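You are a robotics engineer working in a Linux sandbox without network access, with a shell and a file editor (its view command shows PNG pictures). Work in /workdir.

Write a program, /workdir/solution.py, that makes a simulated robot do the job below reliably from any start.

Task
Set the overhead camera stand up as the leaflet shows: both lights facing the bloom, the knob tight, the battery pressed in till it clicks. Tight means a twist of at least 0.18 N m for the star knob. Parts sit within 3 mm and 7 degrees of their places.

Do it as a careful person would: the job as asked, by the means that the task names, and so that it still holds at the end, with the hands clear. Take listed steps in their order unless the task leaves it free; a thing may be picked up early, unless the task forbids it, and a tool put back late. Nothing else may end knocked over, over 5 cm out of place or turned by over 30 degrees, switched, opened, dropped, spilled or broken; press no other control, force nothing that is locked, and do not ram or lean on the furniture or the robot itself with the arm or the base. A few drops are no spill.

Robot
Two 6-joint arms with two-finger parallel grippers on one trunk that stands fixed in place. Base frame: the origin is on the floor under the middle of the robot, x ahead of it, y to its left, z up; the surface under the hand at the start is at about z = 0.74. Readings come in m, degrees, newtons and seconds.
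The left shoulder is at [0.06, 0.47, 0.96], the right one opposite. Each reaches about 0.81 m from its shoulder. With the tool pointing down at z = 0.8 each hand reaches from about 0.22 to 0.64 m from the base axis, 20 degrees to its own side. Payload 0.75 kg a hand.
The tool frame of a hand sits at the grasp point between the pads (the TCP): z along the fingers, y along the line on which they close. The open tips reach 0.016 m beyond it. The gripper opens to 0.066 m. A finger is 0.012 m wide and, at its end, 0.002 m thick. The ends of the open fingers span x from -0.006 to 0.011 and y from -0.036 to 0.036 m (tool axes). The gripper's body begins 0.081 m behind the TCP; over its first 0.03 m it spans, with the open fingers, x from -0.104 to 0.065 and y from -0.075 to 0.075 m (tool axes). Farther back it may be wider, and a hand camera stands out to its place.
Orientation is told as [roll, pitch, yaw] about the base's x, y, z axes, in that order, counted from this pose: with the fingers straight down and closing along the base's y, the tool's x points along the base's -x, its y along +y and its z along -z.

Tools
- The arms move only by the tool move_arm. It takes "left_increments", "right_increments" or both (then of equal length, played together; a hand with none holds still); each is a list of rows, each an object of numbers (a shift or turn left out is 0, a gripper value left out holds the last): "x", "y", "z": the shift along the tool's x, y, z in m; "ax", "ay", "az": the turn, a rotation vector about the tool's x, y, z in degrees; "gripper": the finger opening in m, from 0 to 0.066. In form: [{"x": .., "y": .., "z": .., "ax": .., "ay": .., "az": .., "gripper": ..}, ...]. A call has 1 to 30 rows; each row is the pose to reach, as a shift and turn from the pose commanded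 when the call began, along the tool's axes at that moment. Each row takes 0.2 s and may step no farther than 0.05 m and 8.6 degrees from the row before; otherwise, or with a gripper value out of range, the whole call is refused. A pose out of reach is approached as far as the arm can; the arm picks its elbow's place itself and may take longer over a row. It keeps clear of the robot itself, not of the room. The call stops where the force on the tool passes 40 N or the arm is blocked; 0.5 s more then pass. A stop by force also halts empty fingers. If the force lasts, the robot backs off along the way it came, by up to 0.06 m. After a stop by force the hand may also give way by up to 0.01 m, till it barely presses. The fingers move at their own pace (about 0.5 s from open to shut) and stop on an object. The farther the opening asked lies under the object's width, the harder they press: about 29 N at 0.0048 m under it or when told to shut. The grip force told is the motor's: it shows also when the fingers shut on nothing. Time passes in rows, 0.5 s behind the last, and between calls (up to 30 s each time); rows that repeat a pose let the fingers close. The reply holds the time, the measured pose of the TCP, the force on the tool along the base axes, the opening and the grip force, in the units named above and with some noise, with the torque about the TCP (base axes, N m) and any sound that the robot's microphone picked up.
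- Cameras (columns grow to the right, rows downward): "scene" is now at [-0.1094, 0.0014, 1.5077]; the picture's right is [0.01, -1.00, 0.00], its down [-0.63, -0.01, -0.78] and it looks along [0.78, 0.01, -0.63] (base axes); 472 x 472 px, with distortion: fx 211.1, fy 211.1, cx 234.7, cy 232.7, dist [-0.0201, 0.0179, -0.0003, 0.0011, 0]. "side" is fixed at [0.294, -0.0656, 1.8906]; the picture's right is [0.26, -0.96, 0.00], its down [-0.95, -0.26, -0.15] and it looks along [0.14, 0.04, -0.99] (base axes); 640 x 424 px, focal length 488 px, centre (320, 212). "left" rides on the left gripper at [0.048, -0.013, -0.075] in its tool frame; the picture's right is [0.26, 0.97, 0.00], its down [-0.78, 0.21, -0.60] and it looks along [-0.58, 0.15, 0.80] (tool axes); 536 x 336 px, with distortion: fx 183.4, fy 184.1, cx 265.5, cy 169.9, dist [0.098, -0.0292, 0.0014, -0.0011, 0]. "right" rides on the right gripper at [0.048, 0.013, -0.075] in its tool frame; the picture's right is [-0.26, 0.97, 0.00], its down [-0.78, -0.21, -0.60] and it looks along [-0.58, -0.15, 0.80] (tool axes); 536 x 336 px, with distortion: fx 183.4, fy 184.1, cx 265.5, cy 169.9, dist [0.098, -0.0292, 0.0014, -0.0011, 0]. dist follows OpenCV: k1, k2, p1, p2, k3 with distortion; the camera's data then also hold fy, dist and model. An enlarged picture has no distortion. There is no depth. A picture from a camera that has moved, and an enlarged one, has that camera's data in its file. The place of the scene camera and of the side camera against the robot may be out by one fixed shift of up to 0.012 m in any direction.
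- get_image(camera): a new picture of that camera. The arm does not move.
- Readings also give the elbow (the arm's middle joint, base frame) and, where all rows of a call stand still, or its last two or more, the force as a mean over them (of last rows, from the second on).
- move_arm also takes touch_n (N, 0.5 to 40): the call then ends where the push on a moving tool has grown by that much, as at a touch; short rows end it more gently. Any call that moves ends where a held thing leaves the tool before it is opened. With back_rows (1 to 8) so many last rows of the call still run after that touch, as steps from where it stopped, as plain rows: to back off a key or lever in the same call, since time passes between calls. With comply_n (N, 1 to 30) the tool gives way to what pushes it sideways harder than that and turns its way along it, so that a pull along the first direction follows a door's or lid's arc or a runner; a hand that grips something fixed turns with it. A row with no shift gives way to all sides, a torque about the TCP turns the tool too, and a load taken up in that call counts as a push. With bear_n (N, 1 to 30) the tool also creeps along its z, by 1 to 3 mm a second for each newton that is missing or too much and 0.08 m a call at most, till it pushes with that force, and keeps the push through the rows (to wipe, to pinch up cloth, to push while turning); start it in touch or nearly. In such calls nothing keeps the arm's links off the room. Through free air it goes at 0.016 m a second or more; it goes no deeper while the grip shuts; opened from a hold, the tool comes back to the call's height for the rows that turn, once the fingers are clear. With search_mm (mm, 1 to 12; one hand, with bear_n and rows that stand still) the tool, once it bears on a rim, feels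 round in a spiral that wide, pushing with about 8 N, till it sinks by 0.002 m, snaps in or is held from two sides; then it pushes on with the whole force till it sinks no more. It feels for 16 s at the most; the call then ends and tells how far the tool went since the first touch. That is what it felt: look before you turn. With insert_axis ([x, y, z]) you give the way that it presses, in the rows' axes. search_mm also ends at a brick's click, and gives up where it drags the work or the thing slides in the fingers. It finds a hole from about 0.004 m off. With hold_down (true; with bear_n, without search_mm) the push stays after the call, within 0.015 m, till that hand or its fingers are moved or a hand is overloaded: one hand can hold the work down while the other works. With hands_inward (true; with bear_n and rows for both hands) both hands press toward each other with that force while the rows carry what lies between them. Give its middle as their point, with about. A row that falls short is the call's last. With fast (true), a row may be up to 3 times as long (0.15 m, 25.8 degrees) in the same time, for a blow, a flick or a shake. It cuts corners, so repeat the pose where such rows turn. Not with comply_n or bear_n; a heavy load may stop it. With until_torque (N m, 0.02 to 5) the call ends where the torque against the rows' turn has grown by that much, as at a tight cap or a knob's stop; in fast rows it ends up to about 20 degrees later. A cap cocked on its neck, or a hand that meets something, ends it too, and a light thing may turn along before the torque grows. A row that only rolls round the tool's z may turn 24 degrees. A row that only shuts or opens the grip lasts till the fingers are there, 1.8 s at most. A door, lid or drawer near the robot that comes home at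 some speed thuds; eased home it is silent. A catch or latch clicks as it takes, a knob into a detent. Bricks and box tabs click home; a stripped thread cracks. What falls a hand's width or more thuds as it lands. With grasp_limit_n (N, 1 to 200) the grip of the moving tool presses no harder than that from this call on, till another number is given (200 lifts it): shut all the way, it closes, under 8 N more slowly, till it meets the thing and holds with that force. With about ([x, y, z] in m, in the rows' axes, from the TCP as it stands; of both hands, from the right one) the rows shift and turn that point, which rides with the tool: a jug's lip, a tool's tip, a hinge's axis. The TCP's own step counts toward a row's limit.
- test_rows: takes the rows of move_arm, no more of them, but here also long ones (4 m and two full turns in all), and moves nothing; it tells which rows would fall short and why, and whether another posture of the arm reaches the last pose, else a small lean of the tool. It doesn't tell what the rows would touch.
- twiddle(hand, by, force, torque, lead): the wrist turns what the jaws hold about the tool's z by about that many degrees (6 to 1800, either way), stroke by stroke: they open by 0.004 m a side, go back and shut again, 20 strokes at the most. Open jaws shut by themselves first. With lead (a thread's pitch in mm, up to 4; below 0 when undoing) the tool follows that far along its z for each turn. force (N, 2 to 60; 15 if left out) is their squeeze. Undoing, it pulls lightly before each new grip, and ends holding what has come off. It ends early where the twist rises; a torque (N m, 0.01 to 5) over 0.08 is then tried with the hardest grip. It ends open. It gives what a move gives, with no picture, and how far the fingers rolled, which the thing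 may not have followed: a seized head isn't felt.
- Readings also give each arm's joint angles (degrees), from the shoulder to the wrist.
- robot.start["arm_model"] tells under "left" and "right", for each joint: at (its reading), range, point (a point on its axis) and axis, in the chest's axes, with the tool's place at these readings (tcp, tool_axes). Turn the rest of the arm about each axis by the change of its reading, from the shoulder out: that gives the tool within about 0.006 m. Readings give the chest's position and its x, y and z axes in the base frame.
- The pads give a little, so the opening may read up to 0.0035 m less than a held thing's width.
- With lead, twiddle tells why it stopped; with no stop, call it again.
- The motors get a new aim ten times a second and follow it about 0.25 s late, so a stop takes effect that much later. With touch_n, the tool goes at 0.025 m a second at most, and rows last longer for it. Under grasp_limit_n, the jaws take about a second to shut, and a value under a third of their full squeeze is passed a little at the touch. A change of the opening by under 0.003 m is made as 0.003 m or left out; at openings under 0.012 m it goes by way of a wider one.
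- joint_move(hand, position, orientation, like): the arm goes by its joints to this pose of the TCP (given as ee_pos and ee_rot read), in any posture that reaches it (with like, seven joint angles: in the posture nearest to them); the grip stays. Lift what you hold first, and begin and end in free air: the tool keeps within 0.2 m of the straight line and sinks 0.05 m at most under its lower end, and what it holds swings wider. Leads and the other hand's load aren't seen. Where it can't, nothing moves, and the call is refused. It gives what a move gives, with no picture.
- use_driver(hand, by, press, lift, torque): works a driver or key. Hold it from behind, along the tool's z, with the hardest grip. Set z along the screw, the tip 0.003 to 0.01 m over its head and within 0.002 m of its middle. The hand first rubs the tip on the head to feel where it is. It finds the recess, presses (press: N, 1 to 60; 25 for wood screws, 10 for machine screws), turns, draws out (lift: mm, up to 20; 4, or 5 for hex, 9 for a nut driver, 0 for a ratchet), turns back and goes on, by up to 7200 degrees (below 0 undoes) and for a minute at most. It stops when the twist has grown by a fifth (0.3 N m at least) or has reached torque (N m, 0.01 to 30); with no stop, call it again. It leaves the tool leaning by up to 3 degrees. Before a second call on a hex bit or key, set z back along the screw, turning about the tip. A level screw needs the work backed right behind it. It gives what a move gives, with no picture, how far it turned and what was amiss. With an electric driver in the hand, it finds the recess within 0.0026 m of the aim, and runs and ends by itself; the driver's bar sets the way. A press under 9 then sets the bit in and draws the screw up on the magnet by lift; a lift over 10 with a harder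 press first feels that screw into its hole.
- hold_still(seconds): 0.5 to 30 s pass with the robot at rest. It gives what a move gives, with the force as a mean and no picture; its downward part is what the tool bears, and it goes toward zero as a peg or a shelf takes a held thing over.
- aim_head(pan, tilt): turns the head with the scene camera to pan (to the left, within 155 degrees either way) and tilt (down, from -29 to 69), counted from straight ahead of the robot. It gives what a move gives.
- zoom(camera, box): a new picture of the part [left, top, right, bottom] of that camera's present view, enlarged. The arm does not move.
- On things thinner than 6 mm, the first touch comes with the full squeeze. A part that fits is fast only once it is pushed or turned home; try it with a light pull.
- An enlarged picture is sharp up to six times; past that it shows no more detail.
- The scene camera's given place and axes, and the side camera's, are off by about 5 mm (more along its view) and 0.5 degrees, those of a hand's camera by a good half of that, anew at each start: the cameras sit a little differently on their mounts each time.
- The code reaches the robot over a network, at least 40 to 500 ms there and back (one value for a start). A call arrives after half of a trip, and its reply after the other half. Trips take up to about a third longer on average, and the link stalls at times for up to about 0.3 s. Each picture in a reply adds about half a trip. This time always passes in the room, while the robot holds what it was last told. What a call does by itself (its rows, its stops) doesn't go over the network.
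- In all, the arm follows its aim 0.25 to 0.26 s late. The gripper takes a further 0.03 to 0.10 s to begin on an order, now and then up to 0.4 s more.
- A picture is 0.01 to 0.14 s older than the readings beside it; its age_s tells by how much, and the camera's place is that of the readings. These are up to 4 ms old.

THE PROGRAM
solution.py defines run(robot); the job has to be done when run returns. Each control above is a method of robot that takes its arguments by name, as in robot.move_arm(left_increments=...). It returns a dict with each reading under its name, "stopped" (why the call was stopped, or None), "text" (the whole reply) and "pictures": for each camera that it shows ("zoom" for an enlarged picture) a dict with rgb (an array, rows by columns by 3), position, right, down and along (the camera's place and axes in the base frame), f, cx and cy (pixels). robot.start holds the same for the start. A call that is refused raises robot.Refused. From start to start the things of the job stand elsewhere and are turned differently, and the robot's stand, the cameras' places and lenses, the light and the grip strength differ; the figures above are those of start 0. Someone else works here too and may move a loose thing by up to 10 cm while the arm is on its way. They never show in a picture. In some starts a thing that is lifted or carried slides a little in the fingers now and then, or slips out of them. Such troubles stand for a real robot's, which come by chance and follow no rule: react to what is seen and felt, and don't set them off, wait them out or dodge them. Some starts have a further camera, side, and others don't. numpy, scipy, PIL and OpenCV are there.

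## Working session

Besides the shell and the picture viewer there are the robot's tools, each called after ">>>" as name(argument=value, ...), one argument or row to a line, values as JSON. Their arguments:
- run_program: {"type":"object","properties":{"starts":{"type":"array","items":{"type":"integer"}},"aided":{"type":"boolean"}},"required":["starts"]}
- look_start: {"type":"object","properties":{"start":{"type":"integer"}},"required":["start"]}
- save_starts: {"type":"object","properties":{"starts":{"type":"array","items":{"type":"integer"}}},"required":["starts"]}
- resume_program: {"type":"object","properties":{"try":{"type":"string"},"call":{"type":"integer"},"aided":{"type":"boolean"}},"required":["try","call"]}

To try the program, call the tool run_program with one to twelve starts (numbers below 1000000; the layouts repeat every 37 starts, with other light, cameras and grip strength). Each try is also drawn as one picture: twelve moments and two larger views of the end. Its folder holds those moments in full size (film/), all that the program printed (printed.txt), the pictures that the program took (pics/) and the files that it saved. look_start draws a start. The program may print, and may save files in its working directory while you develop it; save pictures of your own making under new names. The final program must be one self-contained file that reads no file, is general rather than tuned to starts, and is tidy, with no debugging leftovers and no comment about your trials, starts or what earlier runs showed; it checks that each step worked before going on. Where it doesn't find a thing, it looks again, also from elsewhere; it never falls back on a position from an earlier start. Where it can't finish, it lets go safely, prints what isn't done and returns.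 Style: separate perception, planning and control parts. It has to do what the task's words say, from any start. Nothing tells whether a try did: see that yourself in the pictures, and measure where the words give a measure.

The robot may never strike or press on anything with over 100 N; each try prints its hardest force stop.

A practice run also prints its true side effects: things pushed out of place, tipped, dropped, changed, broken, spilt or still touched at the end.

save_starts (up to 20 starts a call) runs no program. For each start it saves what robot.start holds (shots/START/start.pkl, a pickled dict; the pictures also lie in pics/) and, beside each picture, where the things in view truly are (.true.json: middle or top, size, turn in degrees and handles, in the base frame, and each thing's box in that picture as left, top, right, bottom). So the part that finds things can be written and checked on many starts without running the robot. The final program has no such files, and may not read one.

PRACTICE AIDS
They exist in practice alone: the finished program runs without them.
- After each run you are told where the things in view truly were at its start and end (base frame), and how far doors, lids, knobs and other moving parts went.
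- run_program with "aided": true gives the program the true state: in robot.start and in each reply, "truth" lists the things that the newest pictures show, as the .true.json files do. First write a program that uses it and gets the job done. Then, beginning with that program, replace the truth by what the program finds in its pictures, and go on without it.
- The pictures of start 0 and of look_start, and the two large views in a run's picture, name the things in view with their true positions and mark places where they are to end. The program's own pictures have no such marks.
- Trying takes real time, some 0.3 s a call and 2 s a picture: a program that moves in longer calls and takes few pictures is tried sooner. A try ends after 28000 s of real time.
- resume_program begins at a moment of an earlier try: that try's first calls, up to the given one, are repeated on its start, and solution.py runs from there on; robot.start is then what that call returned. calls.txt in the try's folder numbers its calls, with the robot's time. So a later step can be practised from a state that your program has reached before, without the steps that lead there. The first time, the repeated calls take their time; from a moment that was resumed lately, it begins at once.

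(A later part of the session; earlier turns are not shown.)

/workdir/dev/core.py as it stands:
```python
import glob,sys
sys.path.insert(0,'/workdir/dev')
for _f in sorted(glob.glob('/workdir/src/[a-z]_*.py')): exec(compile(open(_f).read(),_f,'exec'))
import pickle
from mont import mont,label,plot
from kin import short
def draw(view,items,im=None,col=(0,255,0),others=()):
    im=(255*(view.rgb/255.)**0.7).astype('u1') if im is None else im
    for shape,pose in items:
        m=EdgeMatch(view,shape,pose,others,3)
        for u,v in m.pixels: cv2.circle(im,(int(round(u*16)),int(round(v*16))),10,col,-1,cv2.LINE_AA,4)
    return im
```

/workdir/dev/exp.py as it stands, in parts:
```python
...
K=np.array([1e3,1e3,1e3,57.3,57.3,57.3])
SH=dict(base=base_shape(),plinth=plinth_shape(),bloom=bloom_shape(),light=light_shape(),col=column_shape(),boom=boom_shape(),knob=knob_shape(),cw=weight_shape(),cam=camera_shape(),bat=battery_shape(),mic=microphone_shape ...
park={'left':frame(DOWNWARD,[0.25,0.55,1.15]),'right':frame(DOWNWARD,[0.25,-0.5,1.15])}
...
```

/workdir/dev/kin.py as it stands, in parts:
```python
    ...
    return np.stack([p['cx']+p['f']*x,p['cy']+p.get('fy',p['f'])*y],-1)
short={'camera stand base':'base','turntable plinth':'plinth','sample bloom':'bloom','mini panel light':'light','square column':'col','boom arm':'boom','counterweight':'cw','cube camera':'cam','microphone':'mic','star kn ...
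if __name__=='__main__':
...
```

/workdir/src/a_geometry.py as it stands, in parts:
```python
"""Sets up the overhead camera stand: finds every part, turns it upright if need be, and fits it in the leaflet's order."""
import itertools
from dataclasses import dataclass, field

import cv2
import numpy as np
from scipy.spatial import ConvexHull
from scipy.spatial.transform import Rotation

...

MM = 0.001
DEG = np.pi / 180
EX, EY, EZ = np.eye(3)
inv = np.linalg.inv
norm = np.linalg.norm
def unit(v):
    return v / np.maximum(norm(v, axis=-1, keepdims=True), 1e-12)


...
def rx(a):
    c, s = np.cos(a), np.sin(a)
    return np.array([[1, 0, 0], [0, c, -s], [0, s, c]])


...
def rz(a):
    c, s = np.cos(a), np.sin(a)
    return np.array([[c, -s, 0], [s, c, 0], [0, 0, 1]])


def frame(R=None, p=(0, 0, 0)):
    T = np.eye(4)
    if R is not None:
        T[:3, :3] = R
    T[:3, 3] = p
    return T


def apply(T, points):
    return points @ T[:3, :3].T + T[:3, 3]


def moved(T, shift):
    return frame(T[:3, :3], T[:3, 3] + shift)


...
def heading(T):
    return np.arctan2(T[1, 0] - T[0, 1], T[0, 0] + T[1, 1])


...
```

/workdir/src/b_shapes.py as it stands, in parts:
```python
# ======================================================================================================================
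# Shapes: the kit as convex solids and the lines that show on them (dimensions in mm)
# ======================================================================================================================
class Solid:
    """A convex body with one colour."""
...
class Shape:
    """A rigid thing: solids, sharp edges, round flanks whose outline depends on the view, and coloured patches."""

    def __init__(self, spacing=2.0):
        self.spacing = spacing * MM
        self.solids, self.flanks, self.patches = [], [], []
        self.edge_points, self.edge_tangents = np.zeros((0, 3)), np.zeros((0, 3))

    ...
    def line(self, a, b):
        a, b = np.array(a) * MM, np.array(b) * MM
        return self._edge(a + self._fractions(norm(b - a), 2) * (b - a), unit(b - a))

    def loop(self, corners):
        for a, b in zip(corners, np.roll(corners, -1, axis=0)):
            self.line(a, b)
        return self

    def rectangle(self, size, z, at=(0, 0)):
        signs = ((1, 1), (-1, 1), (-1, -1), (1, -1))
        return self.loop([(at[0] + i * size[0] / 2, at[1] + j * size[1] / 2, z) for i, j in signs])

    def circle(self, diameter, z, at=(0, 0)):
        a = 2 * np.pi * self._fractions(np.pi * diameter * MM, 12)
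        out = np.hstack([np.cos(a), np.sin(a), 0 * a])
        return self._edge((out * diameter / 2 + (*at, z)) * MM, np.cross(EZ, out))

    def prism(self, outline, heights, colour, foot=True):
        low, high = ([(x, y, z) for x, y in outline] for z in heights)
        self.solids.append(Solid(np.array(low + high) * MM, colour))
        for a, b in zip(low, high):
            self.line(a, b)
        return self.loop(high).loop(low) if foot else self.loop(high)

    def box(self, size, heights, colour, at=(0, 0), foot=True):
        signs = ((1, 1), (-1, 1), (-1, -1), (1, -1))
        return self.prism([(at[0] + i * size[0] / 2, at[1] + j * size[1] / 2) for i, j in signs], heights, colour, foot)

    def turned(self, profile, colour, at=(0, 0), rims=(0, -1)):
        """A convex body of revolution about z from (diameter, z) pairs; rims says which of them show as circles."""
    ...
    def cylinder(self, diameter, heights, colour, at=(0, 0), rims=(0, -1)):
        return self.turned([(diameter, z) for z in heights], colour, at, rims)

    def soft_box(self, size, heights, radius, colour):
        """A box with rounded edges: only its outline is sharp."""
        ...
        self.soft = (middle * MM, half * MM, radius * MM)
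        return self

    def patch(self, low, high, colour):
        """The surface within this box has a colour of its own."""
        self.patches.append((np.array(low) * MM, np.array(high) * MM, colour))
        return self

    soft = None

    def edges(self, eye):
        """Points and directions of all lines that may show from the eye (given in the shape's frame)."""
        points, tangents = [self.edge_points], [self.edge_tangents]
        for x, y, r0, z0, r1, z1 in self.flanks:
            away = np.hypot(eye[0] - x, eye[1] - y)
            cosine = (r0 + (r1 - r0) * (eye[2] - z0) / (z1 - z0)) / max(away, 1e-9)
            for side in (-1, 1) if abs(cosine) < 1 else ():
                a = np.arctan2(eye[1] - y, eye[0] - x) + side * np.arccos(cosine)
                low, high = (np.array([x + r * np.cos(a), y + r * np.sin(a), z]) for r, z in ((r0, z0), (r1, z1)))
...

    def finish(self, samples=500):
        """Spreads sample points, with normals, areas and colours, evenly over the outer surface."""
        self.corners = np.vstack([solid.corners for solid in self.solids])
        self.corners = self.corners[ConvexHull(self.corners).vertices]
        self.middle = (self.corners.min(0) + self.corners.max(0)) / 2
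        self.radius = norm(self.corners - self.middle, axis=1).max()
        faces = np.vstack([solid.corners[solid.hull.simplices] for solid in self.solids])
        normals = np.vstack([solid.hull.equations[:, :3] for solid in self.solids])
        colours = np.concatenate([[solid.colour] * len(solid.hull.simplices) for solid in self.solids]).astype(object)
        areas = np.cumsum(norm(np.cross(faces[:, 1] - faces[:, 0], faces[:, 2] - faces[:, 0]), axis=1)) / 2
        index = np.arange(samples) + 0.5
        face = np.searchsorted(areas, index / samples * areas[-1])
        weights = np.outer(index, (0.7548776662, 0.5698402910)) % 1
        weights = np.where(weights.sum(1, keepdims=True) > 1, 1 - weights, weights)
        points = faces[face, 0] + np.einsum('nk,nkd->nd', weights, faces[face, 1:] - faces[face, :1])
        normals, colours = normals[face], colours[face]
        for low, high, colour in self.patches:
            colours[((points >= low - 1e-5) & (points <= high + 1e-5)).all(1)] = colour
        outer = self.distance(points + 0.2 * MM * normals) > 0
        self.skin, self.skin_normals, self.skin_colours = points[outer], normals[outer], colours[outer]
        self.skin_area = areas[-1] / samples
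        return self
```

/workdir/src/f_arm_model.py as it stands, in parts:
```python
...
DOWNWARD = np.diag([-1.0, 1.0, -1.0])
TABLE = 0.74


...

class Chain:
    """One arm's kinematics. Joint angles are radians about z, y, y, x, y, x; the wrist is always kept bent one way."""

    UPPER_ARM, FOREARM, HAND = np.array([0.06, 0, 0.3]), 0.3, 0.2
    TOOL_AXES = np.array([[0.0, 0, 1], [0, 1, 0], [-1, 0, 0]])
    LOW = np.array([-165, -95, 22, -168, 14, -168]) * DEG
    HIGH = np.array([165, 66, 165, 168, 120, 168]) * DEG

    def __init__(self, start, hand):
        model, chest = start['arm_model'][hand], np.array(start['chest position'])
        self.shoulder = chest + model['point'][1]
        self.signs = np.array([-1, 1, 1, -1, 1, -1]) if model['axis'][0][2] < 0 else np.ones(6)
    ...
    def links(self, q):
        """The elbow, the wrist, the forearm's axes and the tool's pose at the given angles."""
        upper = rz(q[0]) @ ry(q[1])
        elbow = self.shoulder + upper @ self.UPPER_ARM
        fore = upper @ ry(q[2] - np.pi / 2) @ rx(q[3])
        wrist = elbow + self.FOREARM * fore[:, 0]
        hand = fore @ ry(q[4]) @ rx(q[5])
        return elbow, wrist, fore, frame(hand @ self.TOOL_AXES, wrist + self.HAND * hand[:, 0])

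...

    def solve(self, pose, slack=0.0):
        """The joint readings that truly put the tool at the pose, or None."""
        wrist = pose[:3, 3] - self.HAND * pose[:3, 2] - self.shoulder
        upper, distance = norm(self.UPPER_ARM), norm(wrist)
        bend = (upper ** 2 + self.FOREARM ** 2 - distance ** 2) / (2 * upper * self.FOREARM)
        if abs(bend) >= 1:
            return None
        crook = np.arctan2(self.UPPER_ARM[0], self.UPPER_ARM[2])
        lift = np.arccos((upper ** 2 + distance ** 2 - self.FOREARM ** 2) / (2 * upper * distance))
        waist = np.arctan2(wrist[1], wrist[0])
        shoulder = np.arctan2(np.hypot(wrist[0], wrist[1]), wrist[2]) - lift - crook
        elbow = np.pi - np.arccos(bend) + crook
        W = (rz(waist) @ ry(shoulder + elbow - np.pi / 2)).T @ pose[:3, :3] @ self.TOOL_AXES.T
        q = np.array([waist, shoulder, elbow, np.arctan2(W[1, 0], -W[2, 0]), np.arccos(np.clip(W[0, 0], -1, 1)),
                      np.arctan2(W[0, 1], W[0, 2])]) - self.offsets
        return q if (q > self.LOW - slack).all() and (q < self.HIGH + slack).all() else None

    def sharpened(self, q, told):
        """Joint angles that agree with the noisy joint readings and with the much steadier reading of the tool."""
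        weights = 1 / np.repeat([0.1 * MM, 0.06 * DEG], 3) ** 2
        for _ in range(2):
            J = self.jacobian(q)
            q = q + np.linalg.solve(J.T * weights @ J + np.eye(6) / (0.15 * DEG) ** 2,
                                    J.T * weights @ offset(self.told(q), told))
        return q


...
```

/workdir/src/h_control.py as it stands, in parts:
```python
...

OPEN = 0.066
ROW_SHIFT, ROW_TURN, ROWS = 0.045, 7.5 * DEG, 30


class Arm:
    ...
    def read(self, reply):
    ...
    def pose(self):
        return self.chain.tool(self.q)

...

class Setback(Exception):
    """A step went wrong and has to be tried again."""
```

View /tmp/a.png

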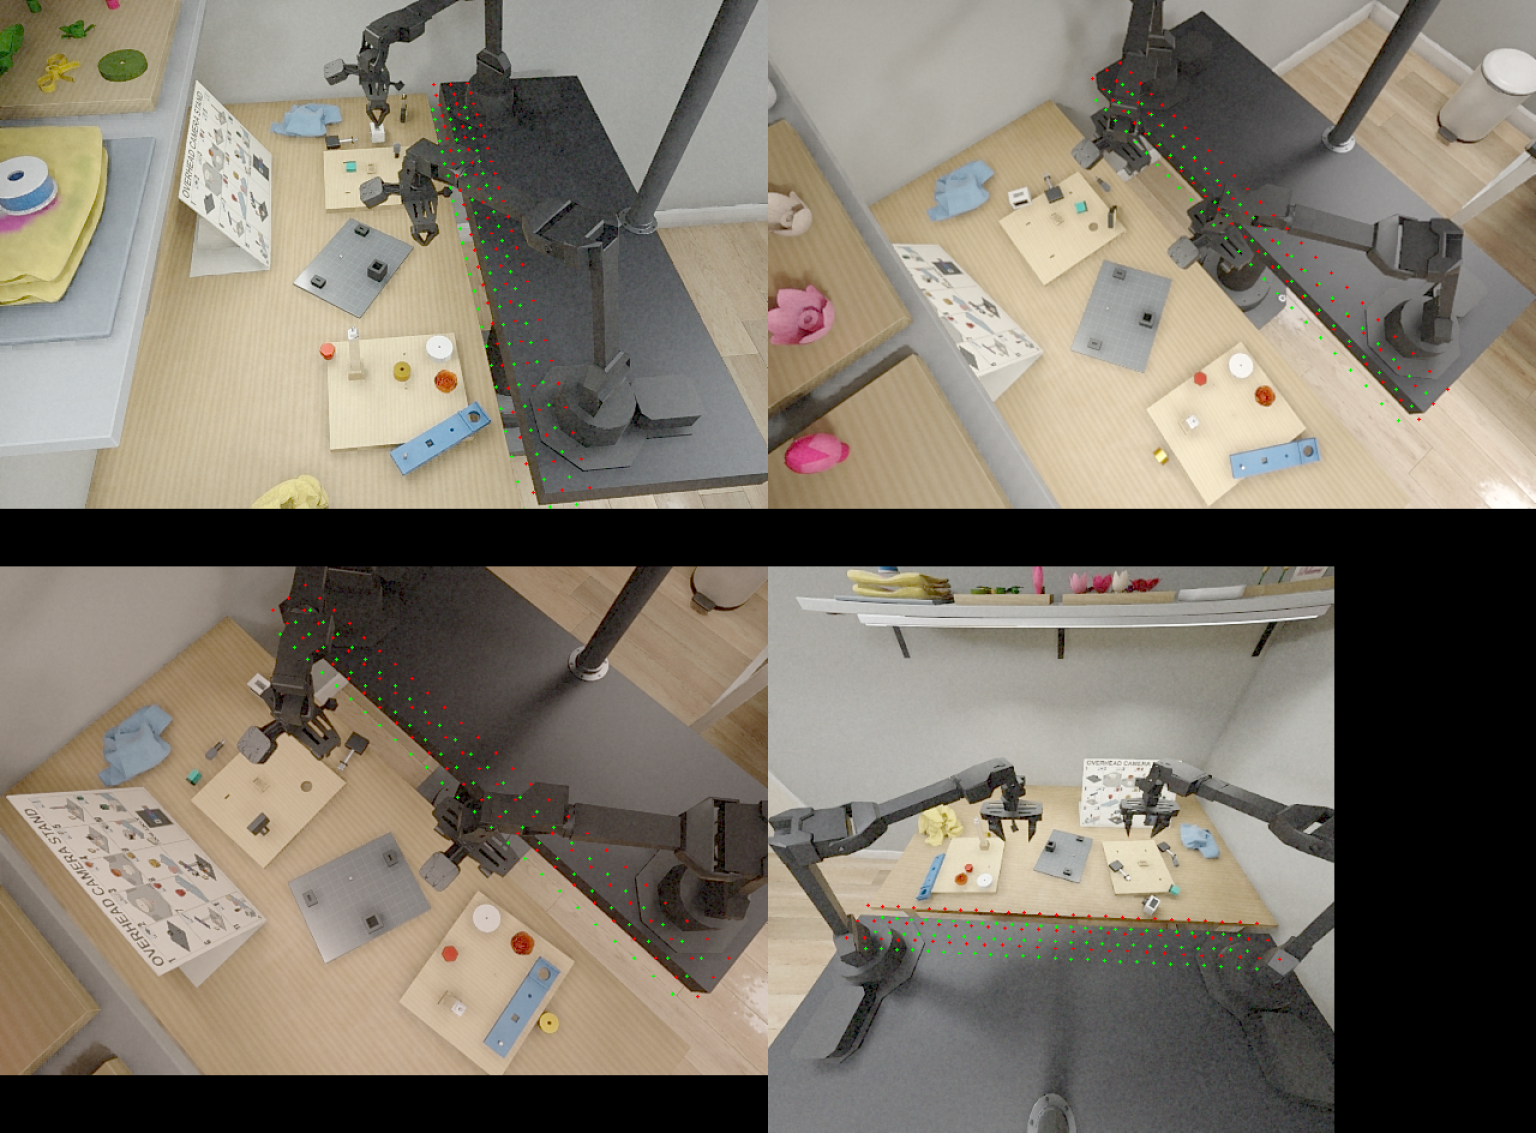

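```bash
cd /workdir
python3 - <<'E'
import re
p='/workdir/src/a_geometry.py'; s=open(p).read()
s=s.replace('''import itertools
from dataclasses import dataclass, field

import cv2
import numpy as np
from scipy.spatial import ConvexHull
''','''import functools
import itertools
from dataclasses import dataclass, field

import cv2
import numpy as np
from scipy import sparse
from scipy.sparse.csgraph import dijkstra
from scipy.spatial import ConvexHull, cKDTree
''')
s=s.replace('''MM = 0.001
DEG = np.pi / 180
''','''MM = 0.001
DEG = np.pi / 180
TABLE = 0.74
''')
s=s.replace('''def moved(T, shift):
    return frame(T[:3, :3], T[:3, 3] + shift)
''','''def at(*millimetres, turn=0.0):
    return frame(rz(turn), np.array(millimetres) * MM)


def moved(T, shift):
    T = T.copy()
    T[..., :3, 3] += shift
    return T


def backed(T, distance):
    """T drawn back along its own z."""
    return moved(T, -distance * T[..., :3, 2])
''')
s+='''

def ramp(value, zero, one):
    return np.clip((value - zero) / (one - zero), 0, 1)


def thinned(points, spacing):
    return points[np.unique(np.round(points / spacing), axis=0, return_index=True)[1]]


class Setback(Exception):
    """A step went wrong and has to be tried again."""
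'''
open(p,'w').write(s)

p='/workdir/src/b_shapes.py'; s=open(p).read()
s=s.replace('''    def __init__(self, spacing=2.0):
        self.spacing = spacing * MM
''','''    NEAR = 30 * MM

    def __init__(self, spacing=2.0):
        self.spacing, self.soft = spacing * MM, None
''').replace('''    soft = None

''','')
s=s.replace('''    def box(self, size''','''    def lofted(self, sections, colour='dark'):
        """A convex body through rectangular sections, each given as (z, x range, y range)."""
        rings = [[(xs[i], ys[j], z) for i, j in ((0, 0), (0, 1), (1, 1), (1, 0))] for z, xs, ys in sections]
        self.solids.append(Solid(np.vstack(rings) * MM, colour))
        for ring, following in zip(rings, rings[1:]):
            for a, b in zip(ring, following):
                self.line(a, b)
        return self.loop(rings[0]).loop(rings[-1])

    def box(self, size''')
s=s.replace('''    def finish(self, samples=500):''','''    def nearest(self, points):
        """The least distance to any of the points, or NEAR if they are all farther off."""
        points = points[((points > self.low - self.NEAR) & (points < self.high + self.NEAR)).all(1)]
        return min(self.distance(points).min(), self.NEAR) if len(points) else self.NEAR

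    def finish(self, samples=500):''')
s=s.replace('''        self.corners = self.corners[ConvexHull(self.corners).vertices]
        self.middle = (self.corners.min(0) + self.corners.max(0)) / 2
''','''        cloud = [self.corners, self.edge_points]
        self.corners = self.corners[ConvexHull(self.corners).vertices]
        self.low, self.high = self.corners.min(0), self.corners.max(0)
        self.middle = (self.low + self.high) / 2
''')
s=s.replace('''        self.skin_area = areas[-1] / samples
        return self
''','''        self.skin_area = areas[-1] / samples
        self.cloud = thinned(np.vstack(cloud + [self.skin]), 3.5 * MM)
        return self


def clearance(bodies, obstacles):
    """The least gap between two lists of (shape, pose) pairs, up to Shape.NEAR; negative where they overlap."""
    least = Shape.NEAR
    for (a, pose_a), (b, pose_b) in itertools.product(bodies, obstacles):
        middle = (apply(pose_a, a.middle) - pose_b[:3, 3]) @ pose_b[:3, :3]
        if norm(middle - np.clip(middle, b.low, b.high)) < a.radius + least:
            between = inv(pose_b) @ pose_a
            least = min(least, b.nearest(apply(between, a.cloud)), a.nearest(apply(inv(between), b.cloud)))
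    return least
''')
s=s.replace("# Shapes: the kit as convex solids and the lines that show on them (dimensions in mm)","# Shapes: convex solids and the lines that show on them (built from dimensions in mm)")
open(p,'w').write(s)
E
cat > src/c_kit.py <<'E'


# ======================================================================================================================
# The kit: each part's shape, where it can be gripped, and where the leaflet puts it (dimensions in mm)
# ======================================================================================================================

@dataclass
class Pinch:
    """A place for the fingertips: its middle, the line on which they close, and the part's width there."""
    point: tuple
    axis: np.ndarray
    width: float
    cost: float = 0.0
    depths: tuple = (6, 1.5)


@dataclass(eq=False)
class Kind:
    """What is known of a sort of part. Its z runs up from its foot as it sits in the finished stand."""
    shape: Shape
    folds: int = 1              # turns about z that leave it the same; 0 for a round part
    rests: tuple = ()           # which of its directions point up as it lies steadily
    pinches: tuple = ()
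    entry: float = 0.0          # how far above its place it first meets the stand
    squeeze: float = 200        # newtons
    reversible: bool = False    # either end may be up

    def twins(self, steps=12):
        """The changes of pose that make no difference."""
        count = self.folds or steps
        turns = [frame(rz(2 * np.pi * i / count)) for i in range(count)]
        flip = frame(rx(np.pi), self.shape.high[2] * EZ)
        return np.array(turns + [flip @ turn for turn in turns if self.reversible])

    def like(self, pose, other):
        """The twin of the pose that is turned most like the other pose."""
        twins = pose @ self.twins(1)
        if not self.folds:
            twins = np.array([twin @ frame(rz(heading(inv(twin) @ other))) for twin in twins])
        return twins[np.einsum('nij,ij->n', twins[:, :3, :3], other[:3, :3]).argmax()]


def around(z, width, cost=0.0, count=6, first=0.0, **options):
    return [Pinch((0, 0, z), rz(first + np.pi * i / count) @ EX, width, cost, **options) for i in range(count)]


def base_kind():
    shape = Shape(4).box((250, 190), (0, 10), 'plate', foot=False)
    shape.spacing = 2 * MM
    shape.box((35, 35), (10, 45), 'dark', (0, 65), foot=False).rectangle((21, 21), 45, (0, 65))
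    for x in (-96, 96):
        shape.box((23, 31), (10, 26), 'dark', (x, -40), foot=False).rectangle((5, 13), 26, (x, -40))
    shape.cylinder(6, (10, 16), 'steel', (0, -40), rims=(1,))
    pinches = [Pinch((0, 65, 29), axis, 35, depths=(8,)) for axis in (EX, EY)]
    pinches += [Pinch((x, -40, 20), axis, width, 2, (4,)) for x in (-96, 96) for axis, width in ((EX, 23), (EY, 31))]
    return Kind(shape.finish(900), pinches=pinches)


def parts_board_kind():
    shape = Shape(5).box((240, 280), (0, 18), 'board', foot=False)
    shape.spacing = 2.5 * MM
    shape.box((31, 31), (18, 48), 'board', (40, 80), foot=False)
    for place in ((75, -25), (-5, -20)):
        shape.cylinder(5, (18, 26), 'board', place, rims=(1,))
    return Kind(shape.finish(900))


def gear_board_kind():
    shape = Shape(5).box((230, 260), (0, 18), 'board', foot=False)
    shape.spacing = 2.5 * MM
    shape.box((39, 25), (18, 26), 'board', (25, 0), foot=False).circle(26, 18, (-55, -65)).circle(8, 18, (70, -75))
    return Kind(shape.rectangle((5, 13), 18, (-60, 70)).rectangle((5, 13), 18, (60, 70)).finish(900))


def plinth_kind():
    shape = Shape(2.5).cylinder(56, (0, 20), 'white').circle(5, 20).circle(7, 0)
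    pinches = around(11, 56) + [Pinch((x, 0, 10), EZ, 20, 0.5) for x in (0, -14, 14)]
    return Kind(shape.finish(), 0, (EZ, -EZ, EY), pinches, entry=6 * MM)


def bloom_kind():
    shape = Shape(1.5).cylinder(4, (0, 13), 'stalk', rims=(0,))
    shape.turned([(12, 13), (36, 22), (45, 34), (43, 42), (26, 48)], 'petal', rims=())
    return Kind(shape.finish(), 0, (-EZ, unit(np.array([0, 1, 0.8]))), around(35, 44), entry=13 * MM, squeeze=10)


def light_kind():
    shape = Shape(1.5).box((4, 12), (0, 14), 'steel').box((14, 20), (14, 18), 'dark')
    shape.cylinder(8, (18, 54), 'steel', rims=()).soft_box((16, 46), (54, 94), 3, 'dark')
    shape.loop([(8, -20.3, 56.8), (8, 20.3, 56.8), (8, 20.3, 91.2), (8, -20.3, 91.2)])
    shape.patch((7.9, -20.3, 56.8), (8, 20.3, 91.2), 'led')
    pinches = [Pinch((0, 0, z), axis, width, cost) for z, cost in ((66, 0), (80, 0.2)) for axis, width in ((EX, 16), (EY, 46))]
    return Kind(shape.finish(), 1, (EX, -EX, -EZ), pinches + around(40, 8, 0.8, 2), entry=14 * MM)


def column_kind():
    shape = Shape(3).box((20, 20), (0, 150), 'mirror')
    shape.spacing = 1.5 * MM
    shape.box((12, 12), (150, 161), 'steel', foot=False).cylinder(6, (161, 175), 'steel', rims=(1,))
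    pinches = around(60, 20, 0, 2, depths=(6,)) + around(80, 20, 0.4, 2, depths=(6,)) + around(115, 20, 1.5, 2, depths=(6,))
    return Kind(shape.finish(), 4, (EX,), pinches, entry=35 * MM)


def boom_kind():
    shape = Shape(3).box((48, 205), (0, 12), 'blue')
    shape.spacing = 2 * MM
    for y in (-98.3, -56.7):
        shape.box((48, 4), (12, 18), 'blue', (0, y), foot=False)
    for z in (0, 12):
        shape.circle(25, z, (0, -77.5)).rectangle((13, 13), z, (0, 27.5))
    shape.circle(7, 12, (0, -24.5)).cylinder(7, (12, 28), 'steel', (0, 83.5), rims=(1,))
    pinches = [Pinch((0, y, 7), EX, 48, abs(y - 18) / 25, (5, 2)) for y in (18, 5, -12, 38)]
    return Kind(shape.finish(700), 1, (EZ,), pinches, entry=11 * MM)


def knob_kind():
    corners = [(16.5 * np.cos(a), 16.5 * np.sin(a)) for a in np.arange(6) * np.pi / 3]
    shape = Shape(1.5).cylinder(24, (0, 14), 'red').circle(6, 0).prism(corners, (14, 27), 'red')
    pinches = around(20.5, 30, 0, 3, np.pi / 6) + around(20.5, 32, 0.6, 3) + around(8, 24, 0.5)
    return Kind(shape.finish(), 6, (EZ, -EZ, EY), pinches, entry=13 * MM)


def weight_kind():
    shape = Shape(2).cylinder(36, (0, 20), 'brass').circle(8, 0).circle(8, 20)
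    pinches = around(10, 36, depths=(5, 1.5)) + [Pinch((0, y, 10), EZ, 20, 0.5) for y in (-10, 10)]
    return Kind(shape.finish(), 0, (EZ,), pinches, entry=16 * MM, reversible=True)


def camera_kind():
    shape = Shape(2).box((52, 36), (14, 46), 'white').cylinder(24, (0, 14), 'dark').rectangle((29, 15), 46)
    shape.loop([(-20.2, -18, 18), (20.2, -18, 18), (20.2, -18, 42), (-20.2, -18, 42)])
    shape.patch((-20.2, -18, 18), (20.2, -17.9, 42), 'dark').patch((-14.5, -7.5, 45.9), (14.5, 7.5, 46), 'hollow')
    pinches = [Pinch((0, 0, z), axis, width, cost) for z, cost in ((30, 0), (37, 0.2)) for axis, width in ((EX, 52), (EY, 36))]
    return Kind(shape.finish(), 1, (EZ, -EZ, EX, -EX, EY, -EY), pinches, entry=14 * MM)


def battery_kind():
    shape = Shape(1.5).box((28, 14), (0, 25), 'teal').box((28, 14), (25, 31), 'dark', foot=False)
    pinches = [Pinch((0, 0, z), axis, width, cost) for z, cost in ((21, 0), (16, 0.2)) for axis, width in ((EX, 28), (EY, 14))]
    return Kind(shape.finish(), 2, (EZ, -EZ, EX, EY), pinches, entry=21 * MM)


def microphone_kind():
    shape = Shape(1.5).turned([(4, 0), (6, 2), (6, 10)], 'steel', rims=(0,)).cylinder(14, (10, 32), 'dark', rims=(0,))
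    shape.turned([(18, 32), (21, 34), (21, 53), (17, 57), (8, 60)], 'dark')
    return Kind(shape.finish(), 0, (unit(np.array([0, 1, 0.14])),), around(21, 14, 0.2) + around(42, 21), entry=10 * MM)


KINDS = {'base': base_kind(), 'parts board': parts_board_kind(), 'gear board': gear_board_kind(),
         'plinth': plinth_kind(), 'bloom': bloom_kind(), 'light': light_kind(), 'column': column_kind(),
         'boom': boom_kind(), 'knob': knob_kind(), 'counterweight': weight_kind(), 'camera': camera_kind(),
         'battery': battery_kind(), 'microphone': microphone_kind()}
SLABS = ('base', 'parts board', 'gear board')
BOARDS = SLABS[1:]

# The leaflet's steps in order: the part, what it goes on, and its place there. The lights' faces are on their +x.
LEAFLET = (('plinth', 'base', at(0, -40, 10)),
           ('bloom', 'plinth', at(0, 0, 7)),
           ('light', 'base', at(96, -40, 12, turn=np.pi)),
           ('light', 'base', at(-96, -40, 12)),
           ('column', 'base', at(0, 65, 10)),
           ('boom', 'column', at(0, -27.5, 150)),
           ('knob', 'column', at(0, 0, 162)),
           ('counterweight', 'boom', at(0, 83.5, 12)),
           ('camera', 'boom', at(0, -77.5, -2)),
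           ('battery', 'camera', at(0, 0, 25)),
           ('microphone', 'boom', at(0, -24.5, 2)))

# The holders on the boards, in which parts may stand.
HOLDERS = {'plinth': [('parts board', at(75, -100, 18))],
           'bloom': [('parts board', at(-10, -100, 5))],
           'column': [('parts board', at(40, 80, 18))],
           'counterweight': [('parts board', at(75, -25, 18))],
           'knob': [('parts board', at(-5, -20, 18))],
           'light': [('gear board', at(x, 70, 4, turn=turn)) for x in (-60, 60) for turn in (0, np.pi)],
           'camera': [('gear board', at(-55, -65, 4, turn=turn)) for turn in np.arange(12) * np.pi / 6],
           'battery': [('gear board', at(25, 0, 18))],
           'microphone': [('gear board', at(70, -75, 8))]}


@dataclass(eq=False)
class Thing:
    name: str
    pose: np.ndarray = None     # None while it is not known where it is
    seated: bool = False

    @property
    def kind(self):
        return KINDS[self.name]

    @property
    def shape(self):
        return self.kind.shape

    @property
    def middle(self):
        return apply(self.pose, self.shape.middle)
E
python3 - <<'E'
p='/workdir/src/f_arm_model.py'; s=open(p).read()
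s=s.replace("TABLE = 0.74\n",'''OPEN = 0.066
FINGERTIP = np.array([3, 0, 16]) * MM
FOREARM = Shape(25).lofted([(-32, (-35, 270), (-42, 42)), (38, (-35, 270), (-42, 42))]).finish(60)
''')
s=s.replace('''class Chain:''','''@functools.lru_cache
def hand_shape(gap_mm, fingers_only=False):
    """The gripper in the tool's frame, with some room to spare around everything but the fingers."""
    shape = Shape(4)
    for side in (-1, 1):
        sections = ((16, (-3, 9), (0, 2)), (-40, (-23, 22), (6.5, 24)), (-57, (-29, 27), (8.5, 27)), (-72, (-24, 18), (8.5, 27)))
        shape.lofted([(z, xs, side * (np.array(ys) + gap_mm / 2)) for z, xs, ys in sections])
    if not fingers_only:
        shape.spacing = 10 * MM
        shape.lofted([(z, (-36, 29), (-79, 79)) for z in (-68, -104)])
        shape.lofted([(z, (-40, 36), (-36, 36)) for z in (-104, -225)])
        shape.lofted([(z, xs, (-27, 27)) for z, xs in ((-63, (48, 54)), (-77, (25, 69)), (-92, (25, 56)))])
        shape.lofted([(z, xs, (-25, 25)) for z, xs in ((-88, (-101, -95)), (-108, (-108, -36)), (-124, (-113, -36)),
                                                       (-140, (-80, -36)))])
    return shape.finish(120)


def hand_with(gap, fingers_only=False):
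    return hand_shape(int(round(np.clip(gap, 0, OPEN) / MM)), fingers_only)


class Chain:''')
a=s.index("    def solve(self"); b=s.index("    def sharpened")
s=s[:a]+'''    def solve_all(self, poses, slack=0.0):
        """The joint readings that truly put the tool at each of the poses; NaN where there are none."""
        x, y, z = (poses[:, :3, 3] - self.HAND * poses[:, :3, 2] - self.shoulder).T
        upper, distance = norm(self.UPPER_ARM), np.sqrt(x * x + y * y + z * z)
        bend = (upper ** 2 + self.FOREARM ** 2 - distance ** 2) / (2 * upper * self.FOREARM)
        lift = (upper ** 2 + distance ** 2 - self.FOREARM ** 2) / (2 * upper * distance)
        crook = np.arctan2(self.UPPER_ARM[0], self.UPPER_ARM[2])
        waist = np.arctan2(y, x)
        shoulder = np.arctan2(np.hypot(x, y), z) - np.arccos(np.clip(lift, -1, 1)) - crook
        elbow = np.pi - np.arccos(np.clip(bend, -1, 1)) + crook
        slope = shoulder + elbow - np.pi / 2
        ahead = np.stack([np.cos(waist) * np.cos(slope), np.sin(waist) * np.cos(slope), -np.sin(slope)], 1)
        side = np.stack([-np.sin(waist), np.cos(waist), 0 * waist], 1)
        W = np.stack([ahead, side, np.cross(ahead, side)], 1) @ poses[:, :3, :3] @ self.TOOL_AXES.T
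        q = np.stack([waist, shoulder, elbow, np.arctan2(W[:, 1, 0], -W[:, 2, 0]), np.arccos(np.clip(W[:, 0, 0], -1, 1)),
                      np.arctan2(W[:, 0, 1], W[:, 0, 2])], 1) - self.offsets
        q[(bend <= -1) | ~self.allows(q, slack)] = np.nan
        return q

    def solve(self, pose, slack=0.0):
        q = self.solve_all(pose[None], slack)[0]
        return None if np.isnan(q[0]) else q

    def allows(self, q, slack=0.0):
        """Whether the joints are in their ranges, and the bracket on the gripper stays off the forearm."""
        bent = q[..., 4] + 42 * DEG * ramp(-np.cos(q[..., 5]), 0.3, 0.9) > 142 * DEG + slack
        return (q > self.LOW - slack).all(-1) & (q < self.HIGH + slack).all(-1) & ~bent

    def bodies(self, q, gap, load=()):
        """The arm's hand and forearm as (shape, pose) pairs, with a load given by such pairs in the tool's frame."""
        elbow, _, fore, tool = self.links(q + self.offsets)
        return [(hand_with(gap), tool), (FOREARM, frame(fore, elbow))] + [(shape, tool @ pose) for shape, pose in load]

'''+s[b:]
s=s.replace("UPPER_ARM, FOREARM, HAND = np.array([0.06, 0, 0.3]), 0.3, 0.2","UPPER_ARM, LOWER_ARM, HAND = np.array([0.06, 0, 0.3]), 0.3, 0.2").replace("self.FOREARM","self.LOWER_ARM")
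open(p,'w').write(s)
p='/workdir/src/h_control.py'; s=open(p).read()
s=s.replace("OPEN = 0.066\n","").split("\n\nclass Setback")[0]
open(p,'w').write(s)
E
cat > /tmp/t.py <<'E'
import sys,time; sys.path.insert(0,'/workdir/dev')
t=time.time()
from core import *
print(time.time()-t)
d=pickle.load(open('/workdir/shots/0/start.pkl','rb')); c=Chain(d,'left'); c.offsets=np.array([1,2,-1,4,1,2])*DEG
q=np.array([-0.5,0.3,1.2,0.4,1.2,0.3]); print(c.solve(c.tool(q))-q)
# which side does the bracket face when q5=0?
for q5 in (0,np.pi):
    q=np.array([0,0,1.57,0,2.0,q5]); e,w,f,T=c.links(q); p=apply(T,np.array([-0.1,0,-0.11])); print(q5,(p-w)@f)
for k,v in KINDS.items(): print(k,len(v.shape.cloud),len(v.shape.skin),end='; ')
t=time.time(); H=hand_with(0.05); print(len(H.cloud),len(H.corners),time.time()-t)
t=time.time()
for i in range(100): x=clearance([(H,frame(DOWNWARD,[0,0,0.06]))],[(KINDS['base'].shape,np.eye(4)),(KINDS['bloom'].shape,at(0,-40,17))])
print(x,(time.time()-t)*10,'ms')
E
python3 /tmp/t.py
```

```text
0.47574329376220703
[ 0.00000000e+00  1.11022302e-16 -2.22044605e-16  0.00000000e+00
  2.22044605e-16  0.00000000e+00]
0 [ 0.05347653  0.         -0.12345145]
3.141592653589793 [-0.12838296  0.         -0.04022208]
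base 1254 861; parts board 1178 889; gear board 1168 890; plinth 426 500; bloom 398 499; light 447 480; column 622 485; boom 948 683; knob 296 406; counterweight 303 500; camera 504 464; battery 263 406; microphone 260 448; 734 24 0.005186557769775391
-0.010625316514547019 0.554962158203125 ms
```

```bash
cd /workdir && ls -la . src dev && wc -l src/*.py dev/*.py
```

```text
.:
total 44
drwxr-xr-x  8 agent agent 4096 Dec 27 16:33 .
drwxr-xr-x 22 root  root  4096 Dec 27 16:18 ..
drwxr-xr-x  3 agent agent 4096 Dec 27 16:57 dev
drwxr-xr-x  2 agent agent 4096 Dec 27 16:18 pics
drwxr-xr-x 19 agent agent 4096 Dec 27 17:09 runs
drwxr-xr-x 57 agent agent 4096 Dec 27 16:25 shots
-rw-r--r--  1 agent agent 1342 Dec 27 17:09 solution.py
drwxr-xr-x  2 agent agent 4096 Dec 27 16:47 src
drwxr-xr-x  3 agent agent 4096 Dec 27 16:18 start0
-rw-r--r--  1 agent agent 1022 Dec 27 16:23 tab.py

dev:
total 76
drwxr-xr-x 3 agent agent 4096 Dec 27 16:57 .
drwxr-xr-x 8 agent agent 4096 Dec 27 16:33 ..
drwxr-xr-x 2 agent agent 4096 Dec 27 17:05 __pycache__
-rw-r--r-- 1 agent agent  532 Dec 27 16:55 core.py
-rw-r--r-- 1 agent agent 8672 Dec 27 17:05 exp.py
-rw-r--r-- 1 agent agent 3966 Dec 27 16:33 fitdims.py
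-rw-r--r-- 1 agent agent 1072 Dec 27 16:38 fr.py
-rw-r--r-- 1 agent agent 1673 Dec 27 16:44 fr2.py
-rw-r--r-- 1 agent agent  904 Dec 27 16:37 hid.py
-rw-r--r-- 1 agent agent  383 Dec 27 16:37 hid2.py
-rw-r--r-- 1 agent agent 3036 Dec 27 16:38 hid3.py
-rw-r--r-- 1 agent agent 2958 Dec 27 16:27 kin.py
-rw-r--r-- 1 agent agent  442 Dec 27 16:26 mini.py
-rw-r--r-- 1 agent agent 1380 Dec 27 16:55 mont.py
-rw-r--r-- 1 agent agent 3387 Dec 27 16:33 param_models.py
-rw-r--r-- 1 agent agent  491 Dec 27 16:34 rec.py
-rw-r--r-- 1 agent agent 1390 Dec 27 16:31 rect.py

src:
total 64
drwxr-xr-x 2 agent agent  4096 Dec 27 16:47 .
drwxr-xr-x 8 agent agent  4096 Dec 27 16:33 ..
-rw-r--r-- 1 agent agent  2934 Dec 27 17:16 a_geometry.py
-rw-r--r-- 1 agent agent 10505 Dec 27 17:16 b_shapes.py
-rw-r--r-- 1 agent agent  9381 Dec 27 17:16 c_kit.py
-rw-r--r-- 1 agent agent  6659 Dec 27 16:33 d_vision.py
-rw-r--r-- 1 agent agent  8752 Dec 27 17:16 f_arm_model.py
-rw-r--r-- 1 agent agent  6569 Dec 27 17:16 h_control.py
  118 src/a_geometry.py
  196 src/b_shapes.py
  197 src/c_kit.py
  137 src/d_vision.py
  170 src/f_arm_model.py
  128 src/h_control.py
   12 dev/core.py
  127 dev/exp.py
   71 dev/fitdims.py
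   20 dev/fr.py
   29 dev/fr2.py
   17 dev/hid.py
    9 dev/hid2.py
   48 dev/hid3.py
   50 dev/kin.py
    7 dev/mini.py
   22 dev/mont.py
   44 dev/param_models.py
   12 dev/rec.py
   19 dev/rect.py
 1433 total
```

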